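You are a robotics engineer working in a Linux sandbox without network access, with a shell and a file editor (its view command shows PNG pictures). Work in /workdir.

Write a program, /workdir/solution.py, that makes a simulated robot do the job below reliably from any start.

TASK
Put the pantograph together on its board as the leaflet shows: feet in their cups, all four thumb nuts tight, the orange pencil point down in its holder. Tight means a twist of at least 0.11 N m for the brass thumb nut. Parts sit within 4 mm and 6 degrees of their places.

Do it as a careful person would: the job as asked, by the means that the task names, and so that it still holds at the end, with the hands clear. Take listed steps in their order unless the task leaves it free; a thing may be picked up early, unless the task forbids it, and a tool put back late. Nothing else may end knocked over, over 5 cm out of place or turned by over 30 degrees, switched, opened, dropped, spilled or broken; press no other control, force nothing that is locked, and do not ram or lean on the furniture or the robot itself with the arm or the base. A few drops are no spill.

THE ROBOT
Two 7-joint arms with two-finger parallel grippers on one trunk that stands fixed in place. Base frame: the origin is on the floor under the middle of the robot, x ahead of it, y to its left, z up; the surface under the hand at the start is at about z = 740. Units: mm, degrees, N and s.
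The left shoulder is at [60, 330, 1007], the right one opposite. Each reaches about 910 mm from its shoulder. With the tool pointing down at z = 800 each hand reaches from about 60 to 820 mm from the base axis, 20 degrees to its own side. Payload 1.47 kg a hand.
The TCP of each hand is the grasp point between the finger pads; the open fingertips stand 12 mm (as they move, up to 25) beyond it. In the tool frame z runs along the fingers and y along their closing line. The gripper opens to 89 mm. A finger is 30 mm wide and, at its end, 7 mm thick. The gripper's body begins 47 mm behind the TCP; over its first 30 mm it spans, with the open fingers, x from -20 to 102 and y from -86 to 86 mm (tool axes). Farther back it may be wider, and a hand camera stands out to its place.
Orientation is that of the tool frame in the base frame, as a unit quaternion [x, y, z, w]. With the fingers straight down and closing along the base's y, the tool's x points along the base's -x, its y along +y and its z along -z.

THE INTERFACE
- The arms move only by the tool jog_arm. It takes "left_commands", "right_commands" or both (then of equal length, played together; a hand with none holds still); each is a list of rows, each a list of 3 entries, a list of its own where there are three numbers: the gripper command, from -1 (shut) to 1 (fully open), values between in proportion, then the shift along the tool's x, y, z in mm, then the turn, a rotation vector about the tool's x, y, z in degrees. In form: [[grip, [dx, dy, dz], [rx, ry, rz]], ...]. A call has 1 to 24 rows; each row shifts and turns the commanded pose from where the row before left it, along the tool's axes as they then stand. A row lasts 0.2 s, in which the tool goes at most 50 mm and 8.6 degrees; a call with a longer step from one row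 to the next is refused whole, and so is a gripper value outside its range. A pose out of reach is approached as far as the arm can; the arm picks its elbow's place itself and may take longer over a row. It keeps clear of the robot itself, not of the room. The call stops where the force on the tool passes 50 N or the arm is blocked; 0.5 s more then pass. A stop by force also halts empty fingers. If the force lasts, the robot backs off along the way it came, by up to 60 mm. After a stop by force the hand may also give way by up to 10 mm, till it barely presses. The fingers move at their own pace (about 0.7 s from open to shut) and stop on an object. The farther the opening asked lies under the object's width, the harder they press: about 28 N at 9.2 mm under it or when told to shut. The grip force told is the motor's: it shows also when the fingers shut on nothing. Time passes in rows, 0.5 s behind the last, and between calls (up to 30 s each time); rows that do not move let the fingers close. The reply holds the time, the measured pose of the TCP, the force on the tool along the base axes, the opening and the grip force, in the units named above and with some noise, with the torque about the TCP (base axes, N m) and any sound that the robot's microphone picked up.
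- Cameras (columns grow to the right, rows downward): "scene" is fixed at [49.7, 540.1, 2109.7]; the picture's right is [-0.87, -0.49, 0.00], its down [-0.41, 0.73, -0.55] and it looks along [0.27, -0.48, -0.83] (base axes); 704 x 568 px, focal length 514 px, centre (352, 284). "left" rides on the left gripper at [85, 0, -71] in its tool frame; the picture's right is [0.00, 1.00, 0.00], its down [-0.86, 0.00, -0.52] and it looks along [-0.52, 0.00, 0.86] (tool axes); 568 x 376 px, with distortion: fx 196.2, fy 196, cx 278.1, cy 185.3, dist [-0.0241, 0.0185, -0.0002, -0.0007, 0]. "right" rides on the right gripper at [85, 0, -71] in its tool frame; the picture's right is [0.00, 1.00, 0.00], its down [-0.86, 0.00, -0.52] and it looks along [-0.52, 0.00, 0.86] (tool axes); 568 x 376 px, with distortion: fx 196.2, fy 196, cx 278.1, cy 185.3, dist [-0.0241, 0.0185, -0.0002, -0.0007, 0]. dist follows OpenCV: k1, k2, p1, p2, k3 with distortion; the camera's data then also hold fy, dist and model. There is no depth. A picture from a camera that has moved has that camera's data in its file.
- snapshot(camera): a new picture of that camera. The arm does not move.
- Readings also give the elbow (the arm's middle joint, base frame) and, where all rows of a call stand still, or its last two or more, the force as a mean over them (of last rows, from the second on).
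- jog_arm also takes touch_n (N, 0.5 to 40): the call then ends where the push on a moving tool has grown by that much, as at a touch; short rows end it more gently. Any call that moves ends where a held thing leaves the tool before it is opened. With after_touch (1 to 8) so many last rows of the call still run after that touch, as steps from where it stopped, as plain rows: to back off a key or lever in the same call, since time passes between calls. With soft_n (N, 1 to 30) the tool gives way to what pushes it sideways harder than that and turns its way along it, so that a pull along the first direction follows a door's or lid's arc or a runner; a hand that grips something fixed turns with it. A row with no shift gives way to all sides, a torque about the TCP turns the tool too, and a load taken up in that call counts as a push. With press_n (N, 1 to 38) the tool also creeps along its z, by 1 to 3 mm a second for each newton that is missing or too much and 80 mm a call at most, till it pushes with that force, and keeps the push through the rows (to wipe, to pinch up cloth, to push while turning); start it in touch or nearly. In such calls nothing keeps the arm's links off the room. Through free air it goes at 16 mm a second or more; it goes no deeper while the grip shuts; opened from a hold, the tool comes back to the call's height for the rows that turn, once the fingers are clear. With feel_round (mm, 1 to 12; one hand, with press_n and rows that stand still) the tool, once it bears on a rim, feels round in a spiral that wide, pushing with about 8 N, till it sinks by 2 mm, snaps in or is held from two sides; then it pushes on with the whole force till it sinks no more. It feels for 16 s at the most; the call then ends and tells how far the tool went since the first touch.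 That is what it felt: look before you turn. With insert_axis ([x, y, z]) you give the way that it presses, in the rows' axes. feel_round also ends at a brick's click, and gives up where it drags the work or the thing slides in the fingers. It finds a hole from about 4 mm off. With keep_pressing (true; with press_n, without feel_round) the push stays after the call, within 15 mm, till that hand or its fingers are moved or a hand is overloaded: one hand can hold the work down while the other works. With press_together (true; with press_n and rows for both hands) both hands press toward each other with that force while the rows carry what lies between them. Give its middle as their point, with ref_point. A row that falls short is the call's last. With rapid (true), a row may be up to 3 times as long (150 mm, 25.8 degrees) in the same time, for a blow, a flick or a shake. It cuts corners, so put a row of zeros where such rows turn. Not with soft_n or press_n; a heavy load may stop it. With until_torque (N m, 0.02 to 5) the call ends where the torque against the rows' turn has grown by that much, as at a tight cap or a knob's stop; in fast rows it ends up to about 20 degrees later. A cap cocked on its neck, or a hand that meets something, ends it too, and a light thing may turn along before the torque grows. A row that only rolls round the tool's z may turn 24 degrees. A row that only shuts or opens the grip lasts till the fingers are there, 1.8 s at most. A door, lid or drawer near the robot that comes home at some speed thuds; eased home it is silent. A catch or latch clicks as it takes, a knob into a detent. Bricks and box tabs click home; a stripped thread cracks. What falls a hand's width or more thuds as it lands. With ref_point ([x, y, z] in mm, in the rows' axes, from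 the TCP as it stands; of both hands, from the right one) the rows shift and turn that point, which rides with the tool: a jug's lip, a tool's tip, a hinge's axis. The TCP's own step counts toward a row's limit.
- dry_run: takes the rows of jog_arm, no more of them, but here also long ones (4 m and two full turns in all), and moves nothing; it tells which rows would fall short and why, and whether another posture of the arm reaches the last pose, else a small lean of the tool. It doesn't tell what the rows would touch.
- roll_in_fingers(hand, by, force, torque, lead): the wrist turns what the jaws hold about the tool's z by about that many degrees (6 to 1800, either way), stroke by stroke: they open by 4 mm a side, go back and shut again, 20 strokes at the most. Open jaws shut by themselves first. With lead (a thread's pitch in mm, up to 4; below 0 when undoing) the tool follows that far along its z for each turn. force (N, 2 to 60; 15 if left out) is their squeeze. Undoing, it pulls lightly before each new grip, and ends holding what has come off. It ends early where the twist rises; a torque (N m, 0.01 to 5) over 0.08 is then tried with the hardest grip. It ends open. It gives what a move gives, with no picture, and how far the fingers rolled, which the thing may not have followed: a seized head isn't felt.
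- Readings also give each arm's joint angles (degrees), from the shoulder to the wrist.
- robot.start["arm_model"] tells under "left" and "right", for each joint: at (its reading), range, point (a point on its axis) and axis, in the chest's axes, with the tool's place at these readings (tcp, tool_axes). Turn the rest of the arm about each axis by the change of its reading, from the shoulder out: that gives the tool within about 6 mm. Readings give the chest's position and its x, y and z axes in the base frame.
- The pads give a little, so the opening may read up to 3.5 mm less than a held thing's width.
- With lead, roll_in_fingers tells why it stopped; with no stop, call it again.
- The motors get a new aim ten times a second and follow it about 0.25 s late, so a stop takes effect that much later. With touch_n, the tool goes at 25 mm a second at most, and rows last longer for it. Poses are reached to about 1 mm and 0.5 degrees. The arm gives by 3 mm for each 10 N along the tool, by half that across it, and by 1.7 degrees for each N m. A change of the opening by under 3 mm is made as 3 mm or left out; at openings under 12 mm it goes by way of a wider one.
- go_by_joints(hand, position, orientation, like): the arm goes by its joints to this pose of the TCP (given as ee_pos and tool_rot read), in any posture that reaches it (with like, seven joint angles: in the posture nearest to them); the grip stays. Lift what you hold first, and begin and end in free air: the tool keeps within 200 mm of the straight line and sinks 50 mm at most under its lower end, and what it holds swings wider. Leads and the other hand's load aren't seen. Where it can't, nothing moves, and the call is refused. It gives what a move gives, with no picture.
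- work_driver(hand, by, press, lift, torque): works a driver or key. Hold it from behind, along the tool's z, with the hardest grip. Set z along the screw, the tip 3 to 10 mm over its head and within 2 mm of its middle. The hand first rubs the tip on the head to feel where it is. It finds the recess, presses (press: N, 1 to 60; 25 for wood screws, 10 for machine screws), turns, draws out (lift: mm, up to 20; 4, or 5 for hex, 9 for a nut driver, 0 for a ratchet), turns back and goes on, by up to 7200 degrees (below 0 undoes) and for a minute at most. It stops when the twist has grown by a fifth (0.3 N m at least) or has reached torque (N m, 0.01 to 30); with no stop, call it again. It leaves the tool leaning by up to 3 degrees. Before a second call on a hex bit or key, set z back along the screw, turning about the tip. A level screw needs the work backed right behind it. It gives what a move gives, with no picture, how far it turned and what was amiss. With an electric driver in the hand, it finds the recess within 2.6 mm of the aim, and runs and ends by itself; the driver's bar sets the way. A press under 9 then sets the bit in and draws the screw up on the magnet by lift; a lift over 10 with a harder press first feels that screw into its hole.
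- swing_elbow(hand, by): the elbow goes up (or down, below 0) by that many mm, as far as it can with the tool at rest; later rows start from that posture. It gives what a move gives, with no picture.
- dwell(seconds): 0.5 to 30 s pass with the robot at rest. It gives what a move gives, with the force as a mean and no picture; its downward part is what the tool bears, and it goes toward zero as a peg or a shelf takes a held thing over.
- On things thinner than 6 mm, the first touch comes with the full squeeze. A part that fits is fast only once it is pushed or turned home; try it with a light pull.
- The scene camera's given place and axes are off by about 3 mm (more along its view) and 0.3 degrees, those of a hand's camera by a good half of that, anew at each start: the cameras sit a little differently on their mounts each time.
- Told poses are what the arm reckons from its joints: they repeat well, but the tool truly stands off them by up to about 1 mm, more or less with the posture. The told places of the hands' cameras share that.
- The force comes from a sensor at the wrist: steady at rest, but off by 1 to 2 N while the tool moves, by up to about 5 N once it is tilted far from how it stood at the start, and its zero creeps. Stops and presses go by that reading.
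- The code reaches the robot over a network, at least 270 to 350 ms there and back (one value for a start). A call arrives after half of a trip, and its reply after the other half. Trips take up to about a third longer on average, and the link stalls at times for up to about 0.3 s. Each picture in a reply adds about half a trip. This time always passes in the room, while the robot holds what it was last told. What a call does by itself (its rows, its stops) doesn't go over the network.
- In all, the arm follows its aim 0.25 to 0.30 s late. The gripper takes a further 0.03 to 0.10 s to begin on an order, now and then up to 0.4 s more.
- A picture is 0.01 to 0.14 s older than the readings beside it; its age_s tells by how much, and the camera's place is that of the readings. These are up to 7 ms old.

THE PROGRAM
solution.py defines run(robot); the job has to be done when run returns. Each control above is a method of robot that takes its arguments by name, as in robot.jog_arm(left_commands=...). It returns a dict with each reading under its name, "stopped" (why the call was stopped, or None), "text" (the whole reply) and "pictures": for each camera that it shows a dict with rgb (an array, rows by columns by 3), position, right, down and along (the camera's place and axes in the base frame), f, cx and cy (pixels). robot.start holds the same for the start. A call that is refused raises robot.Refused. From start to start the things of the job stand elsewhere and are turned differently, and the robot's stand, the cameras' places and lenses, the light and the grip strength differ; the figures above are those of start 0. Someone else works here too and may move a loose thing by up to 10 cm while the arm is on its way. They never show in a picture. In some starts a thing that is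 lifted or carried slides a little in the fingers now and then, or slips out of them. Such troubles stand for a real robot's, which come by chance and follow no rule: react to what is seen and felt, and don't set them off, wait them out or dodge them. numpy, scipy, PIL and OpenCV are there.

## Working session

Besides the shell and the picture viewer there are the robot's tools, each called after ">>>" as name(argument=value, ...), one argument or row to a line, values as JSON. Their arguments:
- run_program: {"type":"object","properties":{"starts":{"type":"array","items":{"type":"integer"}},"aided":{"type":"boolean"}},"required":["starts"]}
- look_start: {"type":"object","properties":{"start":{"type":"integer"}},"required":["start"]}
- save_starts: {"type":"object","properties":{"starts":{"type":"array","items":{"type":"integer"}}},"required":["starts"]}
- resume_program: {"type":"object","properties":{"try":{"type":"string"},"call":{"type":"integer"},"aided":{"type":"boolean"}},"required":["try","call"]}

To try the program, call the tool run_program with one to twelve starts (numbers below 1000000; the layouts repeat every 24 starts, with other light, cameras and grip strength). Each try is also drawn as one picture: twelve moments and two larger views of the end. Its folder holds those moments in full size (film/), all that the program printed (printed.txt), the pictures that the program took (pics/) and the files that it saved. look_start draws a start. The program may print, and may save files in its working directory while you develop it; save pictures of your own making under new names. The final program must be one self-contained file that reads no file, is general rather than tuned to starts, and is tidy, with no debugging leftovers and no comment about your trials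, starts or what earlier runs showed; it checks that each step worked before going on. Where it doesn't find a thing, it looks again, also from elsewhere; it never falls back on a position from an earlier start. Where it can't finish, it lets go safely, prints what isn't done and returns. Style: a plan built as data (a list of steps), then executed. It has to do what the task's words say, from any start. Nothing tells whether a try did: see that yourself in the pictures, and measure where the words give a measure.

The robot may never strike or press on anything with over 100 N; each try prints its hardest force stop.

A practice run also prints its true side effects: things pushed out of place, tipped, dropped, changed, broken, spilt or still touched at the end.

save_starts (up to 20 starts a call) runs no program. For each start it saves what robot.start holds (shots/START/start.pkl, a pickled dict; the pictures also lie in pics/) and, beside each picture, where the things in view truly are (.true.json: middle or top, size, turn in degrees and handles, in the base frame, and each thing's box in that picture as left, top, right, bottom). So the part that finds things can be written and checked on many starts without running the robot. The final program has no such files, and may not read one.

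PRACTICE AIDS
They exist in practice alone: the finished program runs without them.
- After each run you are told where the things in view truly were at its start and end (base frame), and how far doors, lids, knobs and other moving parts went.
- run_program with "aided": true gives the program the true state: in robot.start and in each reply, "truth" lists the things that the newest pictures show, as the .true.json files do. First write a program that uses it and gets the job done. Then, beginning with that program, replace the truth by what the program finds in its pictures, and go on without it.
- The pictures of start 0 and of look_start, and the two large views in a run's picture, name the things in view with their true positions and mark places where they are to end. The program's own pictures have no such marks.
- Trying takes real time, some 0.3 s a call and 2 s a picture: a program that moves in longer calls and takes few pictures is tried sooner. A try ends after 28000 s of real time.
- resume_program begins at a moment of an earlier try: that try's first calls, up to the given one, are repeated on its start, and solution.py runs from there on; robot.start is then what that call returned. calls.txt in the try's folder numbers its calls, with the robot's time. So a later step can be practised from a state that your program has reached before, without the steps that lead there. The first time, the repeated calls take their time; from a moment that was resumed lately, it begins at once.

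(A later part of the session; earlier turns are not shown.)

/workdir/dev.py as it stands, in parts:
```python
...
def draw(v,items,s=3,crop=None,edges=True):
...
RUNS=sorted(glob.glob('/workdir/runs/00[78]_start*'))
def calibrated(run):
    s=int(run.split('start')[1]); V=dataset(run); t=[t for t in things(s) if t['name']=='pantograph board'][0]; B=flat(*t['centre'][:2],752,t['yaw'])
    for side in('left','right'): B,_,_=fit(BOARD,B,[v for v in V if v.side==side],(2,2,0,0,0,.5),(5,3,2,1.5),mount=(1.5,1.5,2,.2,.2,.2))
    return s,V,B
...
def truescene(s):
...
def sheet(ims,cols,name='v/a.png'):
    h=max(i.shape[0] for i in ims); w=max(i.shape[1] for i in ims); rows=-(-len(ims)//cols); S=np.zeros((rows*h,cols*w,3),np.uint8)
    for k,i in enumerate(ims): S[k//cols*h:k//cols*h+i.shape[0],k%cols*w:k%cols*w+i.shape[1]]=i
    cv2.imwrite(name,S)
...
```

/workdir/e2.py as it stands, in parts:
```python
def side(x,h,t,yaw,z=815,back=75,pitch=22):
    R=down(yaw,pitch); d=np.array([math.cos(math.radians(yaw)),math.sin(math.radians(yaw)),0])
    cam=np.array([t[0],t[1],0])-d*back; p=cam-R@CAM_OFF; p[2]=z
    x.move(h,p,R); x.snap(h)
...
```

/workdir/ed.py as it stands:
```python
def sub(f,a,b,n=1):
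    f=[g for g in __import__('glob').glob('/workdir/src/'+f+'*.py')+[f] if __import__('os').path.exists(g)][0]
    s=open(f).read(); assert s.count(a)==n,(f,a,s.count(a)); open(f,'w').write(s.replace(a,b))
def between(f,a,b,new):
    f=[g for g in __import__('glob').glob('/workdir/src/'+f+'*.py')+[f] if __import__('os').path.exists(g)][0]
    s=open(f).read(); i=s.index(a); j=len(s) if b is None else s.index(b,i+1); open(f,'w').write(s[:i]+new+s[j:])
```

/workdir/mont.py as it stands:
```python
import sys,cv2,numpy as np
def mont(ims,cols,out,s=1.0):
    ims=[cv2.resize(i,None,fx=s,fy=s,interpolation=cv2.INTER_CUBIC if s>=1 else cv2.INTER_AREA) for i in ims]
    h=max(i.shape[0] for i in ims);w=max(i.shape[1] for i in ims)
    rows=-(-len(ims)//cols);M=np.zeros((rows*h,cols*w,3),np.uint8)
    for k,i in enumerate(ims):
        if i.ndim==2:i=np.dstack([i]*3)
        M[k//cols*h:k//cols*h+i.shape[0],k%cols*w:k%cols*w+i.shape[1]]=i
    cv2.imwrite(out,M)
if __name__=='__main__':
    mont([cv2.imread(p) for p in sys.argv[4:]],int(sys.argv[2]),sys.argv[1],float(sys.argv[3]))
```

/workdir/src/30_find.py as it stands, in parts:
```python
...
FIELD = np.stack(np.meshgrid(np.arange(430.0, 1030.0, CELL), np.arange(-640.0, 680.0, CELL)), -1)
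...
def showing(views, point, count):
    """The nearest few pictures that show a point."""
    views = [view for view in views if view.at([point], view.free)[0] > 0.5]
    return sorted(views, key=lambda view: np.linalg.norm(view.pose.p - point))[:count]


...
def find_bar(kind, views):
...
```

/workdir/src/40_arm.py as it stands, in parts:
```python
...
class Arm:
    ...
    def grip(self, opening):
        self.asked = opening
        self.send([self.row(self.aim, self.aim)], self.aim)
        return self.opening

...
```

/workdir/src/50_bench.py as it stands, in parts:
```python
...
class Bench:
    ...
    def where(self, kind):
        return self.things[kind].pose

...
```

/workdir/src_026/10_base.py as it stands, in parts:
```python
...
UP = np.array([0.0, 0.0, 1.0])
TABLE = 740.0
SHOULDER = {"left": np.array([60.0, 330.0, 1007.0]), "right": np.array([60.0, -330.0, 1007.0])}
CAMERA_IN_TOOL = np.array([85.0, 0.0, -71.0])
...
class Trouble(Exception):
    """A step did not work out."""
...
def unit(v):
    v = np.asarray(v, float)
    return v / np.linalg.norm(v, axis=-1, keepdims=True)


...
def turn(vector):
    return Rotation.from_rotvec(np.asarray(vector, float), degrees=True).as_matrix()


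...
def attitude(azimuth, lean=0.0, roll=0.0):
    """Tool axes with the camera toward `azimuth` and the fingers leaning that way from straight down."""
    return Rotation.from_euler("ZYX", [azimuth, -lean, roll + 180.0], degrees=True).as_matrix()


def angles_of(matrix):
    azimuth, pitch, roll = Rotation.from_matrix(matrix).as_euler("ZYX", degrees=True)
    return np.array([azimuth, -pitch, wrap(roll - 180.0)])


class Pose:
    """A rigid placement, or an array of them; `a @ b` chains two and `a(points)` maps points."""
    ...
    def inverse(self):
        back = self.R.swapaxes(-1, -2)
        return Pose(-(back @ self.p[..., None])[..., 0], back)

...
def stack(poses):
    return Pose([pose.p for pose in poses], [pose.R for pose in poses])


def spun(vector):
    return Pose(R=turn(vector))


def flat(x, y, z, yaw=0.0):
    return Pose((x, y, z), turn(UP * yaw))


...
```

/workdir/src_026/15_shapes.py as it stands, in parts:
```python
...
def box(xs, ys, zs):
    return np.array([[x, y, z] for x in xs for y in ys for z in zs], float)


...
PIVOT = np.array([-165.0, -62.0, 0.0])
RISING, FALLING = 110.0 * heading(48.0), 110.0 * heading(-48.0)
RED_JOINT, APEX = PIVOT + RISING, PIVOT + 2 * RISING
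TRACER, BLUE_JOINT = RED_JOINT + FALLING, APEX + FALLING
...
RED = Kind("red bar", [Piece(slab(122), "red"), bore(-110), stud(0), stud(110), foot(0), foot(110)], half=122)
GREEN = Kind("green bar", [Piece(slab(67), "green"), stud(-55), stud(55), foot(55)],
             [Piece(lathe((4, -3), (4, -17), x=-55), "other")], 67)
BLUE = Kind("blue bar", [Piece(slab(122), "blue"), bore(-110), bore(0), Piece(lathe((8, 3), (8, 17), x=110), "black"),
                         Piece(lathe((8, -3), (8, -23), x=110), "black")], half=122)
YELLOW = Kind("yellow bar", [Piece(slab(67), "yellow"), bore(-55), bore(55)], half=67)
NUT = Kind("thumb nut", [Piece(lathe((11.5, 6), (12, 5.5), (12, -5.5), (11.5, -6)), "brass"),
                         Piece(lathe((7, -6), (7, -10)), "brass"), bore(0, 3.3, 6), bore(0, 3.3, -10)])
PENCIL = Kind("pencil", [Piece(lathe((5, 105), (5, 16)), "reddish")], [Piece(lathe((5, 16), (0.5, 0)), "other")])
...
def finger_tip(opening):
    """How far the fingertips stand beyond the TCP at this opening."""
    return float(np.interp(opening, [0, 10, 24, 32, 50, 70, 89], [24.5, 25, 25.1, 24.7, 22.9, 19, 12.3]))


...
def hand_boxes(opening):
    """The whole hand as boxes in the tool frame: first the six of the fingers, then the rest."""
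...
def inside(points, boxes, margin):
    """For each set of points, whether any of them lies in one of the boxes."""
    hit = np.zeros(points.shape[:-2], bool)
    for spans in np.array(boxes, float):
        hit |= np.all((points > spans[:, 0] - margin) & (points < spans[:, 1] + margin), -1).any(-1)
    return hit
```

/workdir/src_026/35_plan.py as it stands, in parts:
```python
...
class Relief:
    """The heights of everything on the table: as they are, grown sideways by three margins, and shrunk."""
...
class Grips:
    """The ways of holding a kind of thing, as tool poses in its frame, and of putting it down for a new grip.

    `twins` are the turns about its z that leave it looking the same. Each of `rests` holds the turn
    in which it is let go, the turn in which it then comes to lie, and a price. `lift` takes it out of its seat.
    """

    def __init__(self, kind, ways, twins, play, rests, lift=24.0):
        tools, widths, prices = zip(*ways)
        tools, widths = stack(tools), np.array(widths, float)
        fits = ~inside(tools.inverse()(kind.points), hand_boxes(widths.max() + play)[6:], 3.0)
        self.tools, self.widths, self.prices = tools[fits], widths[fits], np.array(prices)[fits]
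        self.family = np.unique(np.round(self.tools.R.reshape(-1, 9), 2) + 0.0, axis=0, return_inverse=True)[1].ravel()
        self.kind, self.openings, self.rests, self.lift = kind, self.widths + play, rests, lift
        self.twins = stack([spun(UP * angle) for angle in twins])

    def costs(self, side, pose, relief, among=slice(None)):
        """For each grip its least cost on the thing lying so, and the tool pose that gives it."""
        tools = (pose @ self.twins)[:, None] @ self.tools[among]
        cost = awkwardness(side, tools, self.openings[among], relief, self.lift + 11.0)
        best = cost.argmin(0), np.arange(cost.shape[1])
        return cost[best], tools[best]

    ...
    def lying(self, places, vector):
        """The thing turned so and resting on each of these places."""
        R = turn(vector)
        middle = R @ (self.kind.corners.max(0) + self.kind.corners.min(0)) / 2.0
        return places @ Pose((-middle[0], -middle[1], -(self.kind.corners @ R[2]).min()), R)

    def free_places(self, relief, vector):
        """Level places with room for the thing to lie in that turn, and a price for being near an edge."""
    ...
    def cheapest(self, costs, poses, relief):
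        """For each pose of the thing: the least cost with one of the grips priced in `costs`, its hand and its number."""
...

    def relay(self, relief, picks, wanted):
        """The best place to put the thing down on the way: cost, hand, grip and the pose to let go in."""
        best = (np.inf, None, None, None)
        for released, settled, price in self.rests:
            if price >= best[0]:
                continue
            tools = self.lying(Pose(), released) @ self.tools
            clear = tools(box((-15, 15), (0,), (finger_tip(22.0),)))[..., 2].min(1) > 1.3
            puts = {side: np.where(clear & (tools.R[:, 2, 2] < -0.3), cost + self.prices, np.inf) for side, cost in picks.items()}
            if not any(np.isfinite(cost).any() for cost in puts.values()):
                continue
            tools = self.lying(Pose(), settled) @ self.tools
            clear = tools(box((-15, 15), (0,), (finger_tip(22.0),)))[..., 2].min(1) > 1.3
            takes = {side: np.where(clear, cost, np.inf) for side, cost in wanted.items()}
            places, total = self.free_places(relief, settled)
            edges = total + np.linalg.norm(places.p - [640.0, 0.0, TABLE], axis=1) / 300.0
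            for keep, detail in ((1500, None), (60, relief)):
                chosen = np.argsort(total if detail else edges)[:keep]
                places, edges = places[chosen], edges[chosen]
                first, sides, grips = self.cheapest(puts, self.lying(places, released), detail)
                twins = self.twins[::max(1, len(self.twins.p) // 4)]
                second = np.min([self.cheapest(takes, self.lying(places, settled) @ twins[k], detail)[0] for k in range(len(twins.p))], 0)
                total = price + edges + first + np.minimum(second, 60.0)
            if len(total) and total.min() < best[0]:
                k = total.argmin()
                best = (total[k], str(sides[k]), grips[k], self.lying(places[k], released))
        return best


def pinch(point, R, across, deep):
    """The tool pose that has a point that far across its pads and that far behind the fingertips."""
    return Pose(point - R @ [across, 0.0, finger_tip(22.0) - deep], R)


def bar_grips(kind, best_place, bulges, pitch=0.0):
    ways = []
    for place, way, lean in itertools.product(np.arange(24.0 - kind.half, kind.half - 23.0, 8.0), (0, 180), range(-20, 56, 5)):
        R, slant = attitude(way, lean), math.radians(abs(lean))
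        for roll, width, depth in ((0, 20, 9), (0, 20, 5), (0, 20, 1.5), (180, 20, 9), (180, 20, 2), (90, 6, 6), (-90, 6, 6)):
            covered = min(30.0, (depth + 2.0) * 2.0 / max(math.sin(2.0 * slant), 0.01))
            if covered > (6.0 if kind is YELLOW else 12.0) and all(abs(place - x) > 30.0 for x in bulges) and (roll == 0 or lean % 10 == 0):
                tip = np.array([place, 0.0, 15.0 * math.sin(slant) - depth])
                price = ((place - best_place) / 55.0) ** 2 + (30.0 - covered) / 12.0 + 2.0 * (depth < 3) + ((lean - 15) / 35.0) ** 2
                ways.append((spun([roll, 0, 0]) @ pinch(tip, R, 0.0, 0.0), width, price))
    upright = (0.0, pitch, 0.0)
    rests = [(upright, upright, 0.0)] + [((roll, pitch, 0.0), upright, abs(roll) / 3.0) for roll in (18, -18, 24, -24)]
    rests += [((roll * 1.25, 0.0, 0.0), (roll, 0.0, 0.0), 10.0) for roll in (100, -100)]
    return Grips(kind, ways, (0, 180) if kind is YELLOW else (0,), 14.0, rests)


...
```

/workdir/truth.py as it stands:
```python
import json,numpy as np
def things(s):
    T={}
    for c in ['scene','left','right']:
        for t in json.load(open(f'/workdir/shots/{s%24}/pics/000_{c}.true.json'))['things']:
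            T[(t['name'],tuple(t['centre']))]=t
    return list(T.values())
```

```bash
cd /workdir && cat dev.py t10.py
```

```text
import glob,json,os,sys,time
exec(''.join(open(f).read() for f in sorted(glob.glob('/workdir/src/[0-4]*.py'))))
import geo
from truth import things
from mont import mont
NOM=Pose(CAMERA_IN_TOOL,np.array([[0,1,0],[-.8558,0,-.5173],[-.5173,0,.8558]]).T)
def loadview(p,opening=89):
    c=geo.loadcam(p); cam=Pose(c['position'],Rotation.from_matrix(np.array([c['right'],c['down'],c['along']]).T).as_matrix())
    v=View(c,cam@NOM.inverse(),opening); v.name=p; v.side='left' if 'left' in p else 'right'; return v
def dataset(run):
    f=sorted(glob.glob(f'{run}/pics/*.png'))[3:]; p=f'{run}/shots.json'
    if os.path.exists(p): tags=[t[0] for t in json.load(open(p))]
    else: tags=['survey' if geo.loadcam(q)['position'][2]>1030 else '?' for q in f]
    out=[]
    for t,q in zip(tags,f): v=loadview(q); v.tag=t; out.append(v)
    return out
def draw(v,items,s=3,crop=None,edges=True):
    im=cv2.resize(np.clip(v.rgb*(0.6+0.4*v.free[...,None]),0,255).astype(np.uint8)[:,:,::-1],None,fx=s,fy=s,interpolation=cv2.INTER_CUBIC)
    for kind,pose in items:
        for pc,P,px,N in v.outlines(kind,pose):
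            for q in px: cv2.circle(im,tuple(np.round((q+.5)*s-.5).astype(int).tolist()),1 if s>3 else 0,(255,0,255),-1)
            if edges:
                for q,w in zip(*v.edges(pc,kind.tone,px,N,2)):
                    if w>.25: cv2.circle(im,tuple(np.round((q+.5)*s-.5).astype(int).tolist()),1 if s>3 else 0,(255,255,0),-1)
    if crop is not None:
        c=v.project(crop[0]); r=crop[1]; im=cv2.getRectSubPix(im,(2*r*s,2*r*s),tuple(map(float,c*s)))
    return im
np.set_printoptions(precision=2,suppress=True,linewidth=200)
RUNS=sorted(glob.glob('/workdir/runs/00[78]_start*'))
def calibrated(run):
    s=int(run.split('start')[1]); V=dataset(run); t=[t for t in things(s) if t['name']=='pantograph board'][0]; B=flat(*t['centre'][:2],752,t['yaw'])
    for side in('left','right'): B,_,_=fit(BOARD,B,[v for v in V if v.side==side],(2,2,0,0,0,.5),(5,3,2,1.5),mount=(1.5,1.5,2,.2,.2,.2))
    return s,V,B
def truepose(s,k):
    t=[t for t in things(s) if t['name'].split()[0]==k.name.split()[0]][0]
    return flat(*t['centre'],t['yaw'])@Pose([0,0,-{RED:2,GREEN:2,BLUE:-3,YELLOW:0}[k]])
def truescene(s):
    T=things(s); D={}
    for t in T: D.setdefault(t['name'].split()[0],[]).append(t)
    b=D['pantograph'][0] if D['pantograph'][0]['name'].endswith('board') else D['pantograph'][1]
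    S=dict(board=Thing(BOARD,flat(*b['centre'][:2],752,b['yaw'])))
    for k in (RED,GREEN,BLUE,YELLOW):
        p=truepose(s,k); t=D[k.name.split()[0]][0]
        if t['tilt']>60: p=Pose(np.array(t['centre'])+[0,3,0],p.R)@spun([-t['tilt'],0,0])
        elif t['tilt']>2: p=p@spun([0,(1 if k is GREEN else -1)*t['tilt'],0])
        S[k.name.split()[0]]=Thing(k,p)
    j=D.get('jumbo',[dict(centre=[704,325,801],yaw=-101)])[0]; S['pencil']=Thing(PENCIL,Pose([*j['centre'][:2],749]))
    S['lt']=Thing(STAND_TRAY,flat(*j['centre'][:2],749,j['yaw']+90)@Pose([0,-60,0]))
    u=D.get('upper',[None])[0]; S['rt']=Thing(RACK_TRAY,flat(*u['centre'][:2],749,u['yaw']+90) if u else Pose([*S['yellow'].pose.p[:2],749],S['yellow'].pose.R))
    for i,t in enumerate(D['brass']):
        loc=S['rt'].pose.inverse()(t['centre']); out=S['rt'].pose.R@([np.sign(loc[0]),0,0] if abs(loc[0])-140>abs(loc[1])-90 else [0,np.sign(loc[1]),0])
        S[f'n{i}']=Thing(NUT,Pose(t['centre'],turn(np.cross(UP,out)*t['tilt']))@Pose([0,0,2]))
    return S
def between(a,b,z): return flat(*((a+b)/2)[:2],z,bearing(b-a))
import pickle
def runviews(run):
    run=glob.glob(f'/workdir/runs/{run}*')[0]; out={}; files=sorted(glob.glob(f'{run}/pics/*.png'),key=lambda f:int(os.path.basename(f).split('_')[0])); meta=pickle.load(open(f'{run}/views.pkl','rb'))
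    files=files[-len(meta):]
    for m,f in zip(meta,files):
        v=View(geo.loadcam(f),Pose(*m['tool']),m['opening'],Pose(*m['mount'])); v.name=f; v.side=m['side']; v.n=m['n']; out[m['n']]=v
    return out
def sheet(ims,cols,name='v/a.png'):
    h=max(i.shape[0] for i in ims); w=max(i.shape[1] for i in ims); rows=-(-len(ims)//cols); S=np.zeros((rows*h,cols*w,3),np.uint8)
    for k,i in enumerate(ims): S[k//cols*h:k//cols*h+i.shape[0],k%cols*w:k%cols*w+i.shape[1]]=i
    cv2.imwrite(name,S)
def raw(v,s=1,crop=None):
    im=cv2.resize(np.clip(v.rgb,0,255).astype(np.uint8)[:,:,::-1],None,fx=s,fy=s,interpolation=cv2.INTER_CUBIC)
    if crop is not None:
        c=v.project(crop[0]); r=crop[1]; im=cv2.getRectSubPix(im,(2*r*s,2*r*s),tuple(map(float,c*s)))
    cv2.putText(im,str(getattr(v,'n','')),(4,16),0,.5,(0,255,255),1); return im
from dev import *
back=(TABLE-(FIELD[...,0]<520)+np.clip(FIELD[...,0]-900,0,90)*3*(abs(FIELD[...,1]-150)<170)).astype(np.float32)
for s in (range(24) if len(sys.argv)<2 else map(int,sys.argv[1:])):
    S=truescene(s); B=S['board'].pose; P=B(APEX+2*FALLING); o=f'{s:2d}'; t0=time.time()
    tg=dict(red=between(B(PIVOT),B(APEX),769),green=between(B(TRACER),B(BLUE_JOINT),769),blue=between(B(APEX),P,775),yellow=between(B(TRACER),B(RED_JOINT),775),pencil=Pose(P))
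    for n,t in tg.items():
        th=S[n]; G=GRIPS[th.kind]; rel=Relief([x for x in S.values() if x is not th],back)
        picks={side:G.costs(side,th.pose,rel)[0] for side in SHOULDER}; wanted={side:G.costs(side,t,rel)[0]+G.prices for side in SHOULDER}
        c,side=min(((picks[side]+wanted[side]).min(),side) for side in SHOULDER)
        if c>5:
            r=G.relay(rel,picks,wanted); o+=f' |{n[0]} {c:.1f} (best {min(w.min() for w in wanted.values()):.1f}) relay {r[0]:.1f}'
            if r[1]: o+=f' {r[1][0]} {r[3].p.round().astype(int)} {r[3].yaw:.0f} t{r[3].tilt:.0f}'
        th.pose=t
    print(o,f'{time.time()-t0:.1f}s',flush=True)
```

```bash
cd /workdir && cat > /tmp/e.py <<'EOF'
from ed import *
sub('35','''    `twins` are the turns about its z that leave it looking the same. Each of `rests` holds the turn
''','''    Each of `ways` holds a tool pose, the width held, a price, and a further price for seating the thing so.
    `twins` are the turns about its z that leave it looking the same. Each of `rests` holds the turn
''')
sub('35','''        tools, widths, prices = zip(*ways)
        tools, widths = stack(tools), np.array(widths, float)
        fits = ~inside(tools.inverse()(kind.points), hand_boxes(widths.max() + play)[6:], 3.0)
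        self.tools, self.widths, self.prices = tools[fits], widths[fits], np.array(prices)[fits]
''','''        tools, figures = stack([way[0] for way in ways]), np.array([way[1:] for way in ways], float)
        fits = ~inside(tools.inverse()(kind.points), hand_boxes(figures[:, 0].max() + play)[6:], 3.0)
        self.tools, (self.widths, self.prices, self.preferences) = tools[fits], figures[fits].T
''')
between('35','    def relay(self','def pinch','''    def off_the_ground(self, vector):
        """Which grips keep the fingertips above the ground while the thing lies in that turn."""
        tools = self.lying(Pose(), vector) @ self.tools
        return (tools(box((-15, 15), (0,), (finger_tip(22.0),)))[..., 2].min(1) > 1.3) & (tools.R[:, 2, 2] < -0.3)

    def relay(self, relief, picks, wanted):
        """The best place to put the thing down on the way: cost, hand, grip and the pose to let go in.

        Where no wanted grip can be had from there, one that comes nearer to it from above will do.
        """
        best = (np.inf, None, None, None)
        further = 30.0 + self.prices + np.degrees(np.arccos(np.clip(-self.tools.R[:, 2, 2], -1.0, 1.0))) / 3.0
        for released, settled, price in self.rests:
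            puts = {side: np.where(self.off_the_ground(released), cost + self.prices, np.inf) for side, cost in picks.items()}
            takes = {side: np.where(self.off_the_ground(settled), np.minimum(cost, further), np.inf) for side, cost in wanted.items()}
            if price + min(map(np.min, puts.values())) + min(map(np.min, takes.values())) >= best[0]:
                continue
            places, total = self.free_places(relief, settled)
            edges = total + np.linalg.norm(places.p - [640.0, 0.0, TABLE], axis=1) / 300.0
            for keep, detail in ((1500, None), (60, relief)):
                chosen = np.argsort(total if detail else edges)[:keep]
                places, edges = places[chosen], edges[chosen]
                first, sides, grips = self.cheapest(puts, self.lying(places, released), detail)
                twins = self.twins[::max(1, len(self.twins.p) // 4)]
                second = np.min([self.cheapest(takes, self.lying(places, settled) @ twins[k], detail)[0] for k in range(len(twins.p))], 0)
                total = price + edges + first + np.minimum(second, 120.0)
            if len(total) and total.min() < best[0]:
                k = total.argmin()
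                best = (total[k], str(sides[k]), grips[k], self.lying(places[k], released))
        return best

    def free_place(self, relief, side, number):
        """A pose in which that hand can let go of the thing from that grip."""
        only = np.where(np.arange(len(self.prices)) == number, 0.0, np.inf)
        pose = self.relay(relief, {side: only}, {side: self.prices + 30.0 * (1.0 + self.tools.R[:, 2, 2])})[3]
        if pose is None:
            raise Trouble(f"there is no room to put the {self.kind.name} down")
        return pose


''')
between('35','def bar_grips',None,'''def covered(tool, first, second):
    """The share of a line that lies between the pads."""
    line = tool.inverse()(np.linspace(first, second, 12))
    return np.mean((abs(line[:, 0]) < 14.0) & (line[:, 2] < finger_tip(24.0) - 1.0))


def holder_grips():
    """Grips on the blue bar's pencil holder, by which the bar is rolled over when it lies on its side."""
    ways = []
    for way, lean, across, deep in itertools.product((90, -90), range(-80, 81, 5), range(-12, 13, 3), (1.5, 3.0, 5.0)):
        tool = pinch(np.array([110.0, 0.0, 12.0]), attitude(way, lean), across, deep)
        share = covered(tool, (110, 0, 4), (110, 0, 17))
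        if abs(lean) > 45 and share > 0.4 and tool(box((-15, 15), (0,), (finger_tip(16.0),)))[:, 2].min() > 4.2:
            ways.append((tool, 16, 3.0 + 5.0 * (1.0 - share), np.inf))
    return ways


def bar_grips(kind, best_place, bulges, pitch=0.0, more=()):
    ways = list(more)
    for place, way, lean in itertools.product(np.arange(24.0 - kind.half, kind.half - 23.0, 8.0), (0, 180), range(-20, 56, 5)):
        R, slant = attitude(way, lean), math.radians(abs(lean))
        for roll, width, depth in ((0, 20, 9), (0, 20, 5), (0, 20, 1.5), (180, 20, 9), (180, 20, 2), (90, 6, 6), (-90, 6, 6)):
            length = min(30.0, (depth + 2.0) * 2.0 / max(math.sin(2.0 * slant), 0.01))
            if length > (6.0 if kind is YELLOW else 12.0) and all(abs(place - x) > 30.0 for x in bulges) and (roll == 0 or lean % 10 == 0):
                tip = np.array([place, 0.0, 15.0 * math.sin(slant) - depth])
                price = ((place - best_place) / 55.0) ** 2 + (30.0 - length) / 12.0 + 2.0 * (depth < 3) + ((lean - 15) / 35.0) ** 2
                ways.append((spun([roll, 0, 0]) @ pinch(tip, R, 0.0, 0.0), width, price, 0.0))
    upright = (0.0, pitch, 0.0)
    rests = [(upright, upright, 0.0)] + [((roll, pitch, 0.0), upright, abs(roll) / 3.0) for roll in (18, -18, 24, -24)]
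    rests += [((roll * share, 0.0, 0.0), (roll, 0.0, 0.0), 10.0) for roll in (100, -100) for share in (1.0, 1.25)]
    return Grips(kind, ways, (0, 180) if kind is YELLOW else (0,), 14.0, rests)


def pencil_grips():
    ways = [(pinch(UP * height, attitude(0, lean), 0.0, deep), 10, (lean / 50.0) ** 2 + 1.0 + (92.0 - height) / 30.0 - deep / 12.0, 0.0)
            for height, lean, deep in itertools.product((92, 75, 60), range(-110, 111, 10), (12, 7, 3))]
    ways += [(pinch(UP * height, attitude(0, lean), math.copysign(across, lean), 2.5), 10, 3.0 + (lean / 50.0) ** 2, 0.0)
             for height, lean, across in itertools.product((88, 70), range(-70, 71, 10), (8.0, 12.0))]
    return Grips(PENCIL, ways, range(0, 360, 15), 14.0, [((0, way, 0), (0, way, 0), 0.0) for way in (90, -90)], 48.0)


def nut_grips():
    """For seating, those are preferred in which the camera looks down the nut's axis."""
    ways = []
    for lean, across, deep in itertools.product(range(-180, 180, 5), (-11, -8, -4, 0, 4, 8, 11), (2, 4.5, 7, 10)):
        tool = pinch(np.zeros(3), attitude(0, lean), across, deep)
        share = covered(tool, -5.5 * UP, 5.5 * UP)
        if share > 0.55:
            ways.append((tool, 24, 5.0 * (1.0 - share) + (across / 12.0) ** 2 + 2.0 / deep, 4.0 * (1.0 - unit(tool(CAMERA_IN_TOOL))[2])))
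    rests = [((0, tilt, 0), (0, 0, 0), (tilt / 10.0) ** 2) for tilt in (0, 10, -10, 20, -20)]
    rests += [((0, tilt * 1.1, 0), (0, tilt, 0), 10.0) for tilt in (90, -90)] + [((0, 180, 0), (0, 180, 0), 10.0)]
    return Grips(NUT, ways, range(0, 360, 15), 10.0, rests)


GRIPS = {RED: bar_grips(RED, 0.0, (0, 110)), GREEN: bar_grips(GREEN, 0.0, (55,)), YELLOW: bar_grips(YELLOW, 0.0, ()),
         BLUE: bar_grips(BLUE, -45.0, (110,), -4.9, holder_grips()), PENCIL: pencil_grips(), NUT: nut_grips()}
''')
EOF
python3 /tmp/e.py 2>&1 || (cp /tmp/e.py e_tmp.py && python3 e_tmp.py); sed -i 's/+G.prices for/+G.prices+G.preferences for/' t10.py; time python3 t10.py
```

```text
 0 |b inf (best 1.8) relay 2.7 r [566  20 754] -80 t5 |y 5.7 (best 0.0) relay 4.4 r [650  20 755] 80 t0 2.6s
 1 |r inf (best 0.4) relay 0.9 l [638   0 769] 60 t0 1.7s
 2 |b inf (best 0.3) relay 1.2 r [650 -20 766] 110 t5 1.7s
 3 |b inf (best 0.8) relay 2.4 r [566 -40 754] -80 t5 1.5s
 4 |b inf (best 0.1) relay 0.6 r [626 -40 766] 110 t5 1.6s
 5 |g 7.5 (best 0.0) relay 0.3 l [638   0 769] 80 t0 |b inf (best 1.1) relay 2.2 r [ 554 -140  754] -90 t5 2.2s
 6 |b inf (best 0.4) relay 71.0 l [697  23 763] 30 t100 2.3s
 7 |g inf (best 0.0) relay 0.3 l [614  20 769] -110 t0 1.8s
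 8 |g inf (best 0.0) relay 0.3 l [650  20 769] 60 t0 |b 10.0 (best 0.4) relay 0.9 r [638   0 766] 110 t5 2.0s
 9 |r inf (best 1.9) relay 4.2 l [686 120 769] -130 t0 |y 11.7 (best 0.0) relay 4.4 r [638 -60 743] 170 t0 2.4s
10 |b inf (best 0.4) relay 1.7 r [554  20 754] -90 t5 1.6s
11 |g inf (best 0.0) relay 0.2 l [638   0 769] 50 t0 |b inf (best 0.0) relay 0.9 r [650   0 766] -120 t5 1.9s
12 |b inf (best 0.1) relay 0.8 r [602  20 766] 100 t5 1.8s
13 1.0s
14 |b 14.1 (best 0.1) relay 2.4 r [614 -20 766] 130 t5 1.9s
15 1.2s
16 |b inf (best 1.0) relay 1.7 r [554 -60 754] 90 t5 |y 5.2 (best 0.0) relay 4.5 r [614  40 755] 80 t0 2.6s
17 |b 13.5 (best 0.0) relay 0.5 r [590 -40 766] 110 t5 1.7s
18 1.0s
19 |r inf (best 0.5) relay 1.1 l [638   0 769] -110 t0 |y inf (best 0.2) relay 6.2 r [566 -60 755] 120 t0 2.7s
20 |b inf (best 0.3) relay 1.1 r [614   0 766] 100 t5 1.5s
21 |g inf (best 0.0) relay 0.5 l [638 100 757] 50 t0 |p inf (best 0.6) relay 15.5 l [ 521 -112  757] 80 t90 1.9s
22 |g inf (best 0.0) relay 0.2 l [638   0 769] 60 t0 1.8s
23 |b inf (best 0.0) relay 0.6 r [566  60 766] 100 t5 2.0s
real	0m45.712s
user	0m45.382s
sys	0m0.456s
```

```bash
cd /workdir && cat > t18.py <<'EOF'
from dev import *
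back=(TABLE-(FIELD[...,0]<520)+np.clip(FIELD[...,0]-900,0,90)*3*(abs(FIELD[...,1]-150)<170)).astype(np.float32)
def chain(S,th,t,label):
    G=GRIPS[th.kind]; rel=Relief([x for x in S.values() if x is not th],back); o=label; keep=th.pose
    for it in range(6):
        t0=time.time()
        pk={side:G.costs(side,th.pose,rel) for side in SHOULDER}; picks={s:pk[s][0] for s in pk}
        wanted={side:G.costs(side,t,rel)[0]+G.prices+G.preferences for side in SHOULDER}
        c,side=min(((picks[side]+wanted[side]).min(),side) for side in SHOULDER)
        if th.kind is NUT and th.pose.tilt>0.1: c=np.inf
        r=G.relay(rel,picks,wanted) if c>5 else (np.inf,)
        if not r[0]+5<c:
            n=(picks[side]+wanted[side]).argmin(); o+=f' => {c:.1f} {side[0]} {angles_of(pk[side][1][n].R).round()}'; break
        o+=f' | {r[0]:.0f} {r[1][0]} w{G.widths[r[2]]:.0f} pick{angles_of(pk[r[1]][1][r[2]].R).round()} put{angles_of((r[3]@G.tools[r[2]]).R).round()} at {r[3].p.round()} t{r[3].tilt:.0f} ({time.time()-t0:.0f}s)'
        # settle
        for rel_,set_,_ in G.rests:
            place=r[3]@G.lying(Pose(),rel_).inverse()
            if place.tilt<0.1: th.pose=G.lying(place,set_); break
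    print(o,flush=True); th.pose=keep
def targets(S):
    B=S['board'].pose; P=B(APEX+2*FALLING)
    return dict(red=between(B(PIVOT),B(APEX),769),green=between(B(TRACER),B(BLUE_JOINT),769),blue=between(B(APEX),P,775),yellow=between(B(TRACER),B(RED_JOINT),775),pencil=Pose(P))
if __name__=='__main__':
    S=truescene(6); tg=targets(S); S['red'].pose=tg['red']; S['green'].pose=tg['green']; print(S['blue'].pose.p,S['blue'].pose.yaw,S['blue'].pose.tilt, (GRIPS[BLUE].widths==16).sum())
    chain(S,S['blue'],tg['blue'],'6 blue')
    for n,k in (('red',RED),('green',GREEN),('blue',BLUE),('yellow',YELLOW)):
        for roll in (100,-100,180):
            if k is YELLOW and roll!=100: continue
            S=truescene(0); tg=targets(S); S[n].pose=GRIPS[k].lying(flat(*S['board'].pose.p,60),(roll,0,0)); chain(S,S[n],tg[n],f'{n} {roll}')
    for s in (13,21):
        S=truescene(s); tg=targets(S)
        for n in ('red','green','blue','yellow'): S[n].pose=tg[n]
        t=Pose(tg['red']([110,0,0])+UP*25)
        for off in ([20,26,0],[-30,-26,0],[0,-30,0],[60,40,0]):
            S['n0'].pose=Pose((*tg['blue'](np.array(off)+[-55,0,0])[:2],758),turn([180,0,0])); chain(S,S['n0'],t,f'{s} nut {off}')
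EOF
time python3 t18.py
```

```text
[ 683. -115.  752.] -1.0 104.0 168
6 blue | 71 l w6 pick[  1.  10. -14.] put[ 32.  10. -10.] at [697.  23. 763.] t100 (2s) | 70 l w6 pick[ 32.  10. -10.] put[-38.  10. -10.] at [688.  42. 763.] t100 (1s) | 70 l w6 pick[-38.  10. -10.] put[-38.  10. -10.] at [688.  42. 763.] t100 (1s) | 70 l w6 pick[-38.  10. -10.] put[-38.  10. -10.] at [688.  42. 763.] t100 (1s) | 70 l w6 pick[-38.  10. -10.] put[-38.  10. -10.] at [688.  42. 763.] t100 (1s) | 70 l w6 pick[-38.  10. -10.] put[-38.  10. -10.] at [688.  42. 763.] t100 (1s)
red 100 | 73 r w6 pick[54. 29. 12.] put[84. 29. 12.] at [576.  20. 750.] t100 (2s) | 71 r w6 pick[88. 10. 10.] put[88. 10. 10.] at [576.  20. 750.] t100 (2s) | 71 r w6 pick[88. 10. 10.] put[88. 10. 10.] at [576.  20. 750.] t100 (2s) | 71 r w6 pick[88. 10. 10.] put[88. 10. 10.] at [576.  20. 750.] t100 (2s) | 71 r w6 pick[88. 10. 10.] put[88. 10. 10.] at [576.  20. 750.] t100 (2s) | 71 r w6 pick[88. 10. 10.] put[88. 10. 10.] at [576.  20. 750.] t100 (2s)
red -100 | 71 l w6 pick[ 62.  10. -10.] put[-88.  10. -10.] at [648.  60. 762.] t100 (2s) | 71 l w6 pick[-88.  10. -10.] put[-88.  10. -10.] at [648.  60. 762.] t100 (2s) | 71 l w6 pick[-88.  10. -10.] put[-88.  10. -10.] at [648.  60. 762.] t100 (2s) | 71 l w6 pick[-88.  10. -10.] put[-88.  10. -10.] at [648.  60. 762.] t100 (2s) | 71 l w6 pick[-88.  10. -10.] put[-88.  10. -10.] at [648.  60. 762.] t100 (2s) | 71 l w6 pick[-88.  10. -10.] put[-88.  10. -10.] at [648.  60. 762.] t100 (2s)
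red 180 => inf l [  60.   20. -180.]
green 100 | 73 r w6 pick[54. 29. 12.] put[-46.  29.  12.] at [687.   2. 762.] t100 (1s) | 70 l w6 pick[-42.  10.  10.] put[-82.  10.  10.] at [652.   0. 762.] t100 (2s) | 70 l w6 pick[-82.  10.  10.] put[-82.  10.  10.] at [652.   0. 762.] t100 (2s) | 70 l w6 pick[-82.  10.  10.] put[-82.  10.  10.] at [652.   0. 762.] t100 (2s) | 70 l w6 pick[-82.  10.  10.] put[-82.  10.  10.] at [652.   0. 762.] t100 (2s) | 70 l w6 pick[-82.  10.  10.] put[-82.  10.  10.] at [652.   0. 762.] t100 (2s)
green -100 | 70 l w6 pick[ 62.  10. -10.] put[ 72.  10. -10.] at [664.  -1. 762.] t100 (2s) | 70 l w6 pick[-112.   10.   10.] put[-82.  10.  10.] at [652.   0. 762.] t100 (2s) | 70 l w6 pick[-82.  10.  10.] put[-82.  10.  10.] at [652.   0. 762.] t100 (2s) | 70 l w6 pick[-82.  10.  10.] put[-82.  10.  10.] at [652.   0. 762.] t100 (2s) | 70 l w6 pick[-82.  10.  10.] put[-82.  10.  10.] at [652.   0. 762.] t100 (2s) | 70 l w6 pick[-82.  10.  10.] put[-82.  10.  10.] at [652.   0. 762.] t100 (2s)
green 180 => inf l [  60.   20. -180.]
blue 100 | 72 r w6 pick[56. 20. 11.] put[86. 20. 11.] at [569.  -0. 751.] t100 (1s) | 70 r w6 pick[88. 10. 10.] put[88. 10. 10.] at [569.  -0. 751.] t100 (2s) | 70 r w6 pick[88. 10. 10.] put[88. 10. 10.] at [569.  -0. 751.] t100 (2s) | 70 r w6 pick[88. 10. 10.] put[88. 10. 10.] at [569.  -0. 751.] t100 (2s) | 70 r w6 pick[88. 10. 10.] put[88. 10. 10.] at [569.  -0. 751.] t100 (2s) | 70 r w6 pick[88. 10. 10.] put[88. 10. 10.] at [569.  -0. 751.] t100 (2s)
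blue -100 | 70 l w6 pick[ 62.  10. -10.] put[-88.  10. -10.] at [641.  60. 763.] t100 (2s) | 70 l w6 pick[-88.  10. -10.] put[-88.  10. -10.] at [641.  60. 763.] t100 (2s) | 70 l w6 pick[-88.  10. -10.] put[-88.  10. -10.] at [641.  60. 763.] t100 (2s) | 70 l w6 pick[-88.  10. -10.] put[-88.  10. -10.] at [641.  60. 763.] t100 (2s) | 70 l w6 pick[-88.  10. -10.] put[-88.  10. -10.] at [641.  60. 763.] t100 (2s) | 70 l w6 pick[-88.  10. -10.] put[-88.  10. -10.] at [641.  60. 763.] t100 (2s)
blue 180 => inf l [-30.  80. 180.]
yellow 100 | 73 r w6 pick[54. 29. 12.] put[-46.  29.  12.] at [686.   0. 762.] t100 (2s) | 70 l w6 pick[-42.  10.  10.] put[-82.  10.  10.] at [650.   0. 762.] t100 (4s) | 70 l w6 pick[-82.  10.  10.] put[-82.  10.  10.] at [650.   0. 762.] t100 (4s) | 70 l w6 pick[-82.  10.  10.] put[-82.  10.  10.] at [650.   0. 762.] t100 (5s) | 70 l w6 pick[-82.  10.  10.] put[-82.  10.  10.] at [650.   0. 762.] t100 (4s) | 70 l w6 pick[-82.  10.  10.] put[-82.  10.  10.] at [650.   0. 762.] t100 (4s)
13 nut [20, 26, 0] | 99 r w24 pick[135. -15.   0.] put[150. -15.   0.] at [614.  80. 758.] t180 (2s) | 26 r w24 pick[-30.  60.   0.] put[-50. -21.   0.] at [601.  42. 765.] t99 (2s) | 7 r w24 pick[130. -15.  -0.] put[-50.  65.   0.] at [602.  20. 763.] t10 (7s) => 2.1 r [-35.  30.   0.]
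13 nut [-30, -26, 0] => inf l [180.  -0.   0.]
13 nut [0, -30, 0] | 98 r w24 pick[-15.   5.   0.] put[60.  5.  0.] at [614.  80. 758.] t180 (2s) | 26 r w24 pick[-30.  60.   0.] put[-50. -21.   0.] at [601.  42. 765.] t99 (2s) | 7 r w24 pick[130. -15.  -0.] put[-50.  65.   0.] at [602.  20. 763.] t10 (7s) => 2.1 r [-35.  30.   0.]
13 nut [60, 40, 0] | 27 r w24 pick[90. 60.  0.] put[-50. -21.   0.] at [601.  42. 765.] t99 (1s) | 7 r w24 pick[130. -15.  -0.] put[-50.  65.   0.] at [602.  20. 763.] t10 (7s) => 2.1 r [-35.  30.   0.]
21 nut [20, 26, 0] | 89 r w24 pick[45. 15.  0.] put[120.  15.   0.] at [542. -20. 758.] t180 (3s) | 21 l w24 pick[-90. -10.  -0.] put[50. 71.  0.] at [543. -18. 765.] t99 (3s) | 6 r w24 pick[ 50. -15.   0.] put[-60.  65.   0.] at [578. -20. 763.] t10 (6s) => 1.2 l [-60.  10.   0.]
21 nut [-30, -26, 0] => inf l [180.  -0.   0.]
21 nut [0, -30, 0] | 25 r w24 pick[-135.  -10.    0.] put[-50.  71.   0.] at [591.  -2. 765.] t99 (3s) | 6 r w24 pick[-50. -15.   0.] put[-60.  65.   0.] at [578. -20. 763.] t10 (5s) => 1.2 l [-60.  10.   0.]
21 nut [60, 40, 0] | 31 l w24 pick[-75.  60.  -0.] put[-130.  -21.   -0.] at [555. -18. 765.] t99 (2s) | 6 r w24 pick[ 50. -15.   0.] put[-60.  65.   0.] at [578. -20. 763.] t10 (5s) => 1.2 l [-60.  10.   0.]
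real	2m46.717s
user	2m44.986s
sys	0m1.855s
```

```bash
cd /workdir && cat > t19.py <<'EOF'
from dev import *
from t18 import *
run=[r for r in RUNS if r.endswith('start30')][0]; s,V,B=calibrated(run)
p=find_bar(BLUE,V); print(p.p, Rotation.from_matrix(p.R).as_euler('ZYX',degrees=True))
vs=showing(V,p([110,0,0]),4); sheet([draw(v,[(BLUE,p)],3,(p([60,0,0]),110),False) for v in vs],2)
G=GRIPS[BLUE]; peg=np.flatnonzero(G.widths==16)
for roll in (100,-100,104,-104): print(roll, G.off_the_ground((roll,0,0))[peg].sum(), [ (G.off_the_ground((roll,0,0))&G.off_the_ground((r,-4.9,0)))[peg].sum() for r in (24,-24)])
S=truescene(6); rel=Relief([x for x in S.values() if x is not S['blue']],back)
for side in SHOULDER: c,t=G.costs(side,p,rel); print(side,np.sort(c[peg])[:5])
print((p@G.tools[peg])(box((-15,15),(0,),(25,)))[...,2].min(1).max())
for t in things(6): print(t['name'],t['centre'],t['yaw'],t['tilt'])
EOF
python3 t19.py
```

```text
[ 682.87 -114.16  751.37] [  -0.59   -0.49 -101.24]
100 0 [np.int64(0), np.int64(0)]
-100 0 [np.int64(0), np.int64(0)]
104 0 [np.int64(0), np.int64(0)]
-104 0 [np.int64(0), np.int64(0)]
left [inf inf inf inf inf]
right [inf inf inf inf inf]
754.677735598104
pantograph board [702.0, 126.0, 760.0] -92.0 0
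red pantograph bar [725.0, 449.0, 768.0] -2.0 0
green pantograph bar [723.0, 389.0, 768.0] -2.0 0
blue pantograph bar [683.0, -118.0, 752.0] -1.0 104
yellow pantograph bar [737.0, -225.0, 773.0] -3.0 0
jumbo pencil [736.0, 509.0, 801.0] -92.0 1
brass thumb nut [676.0, -197.0, 757.0] 63.0 0
brass thumb nut [687.0, -263.0, 757.0] -76.0 0
brass thumb nut [639.0, -299.0, 757.0] -13.0 0
brass thumb nut [843.0, -205.0, 757.0] -113.0 0
```

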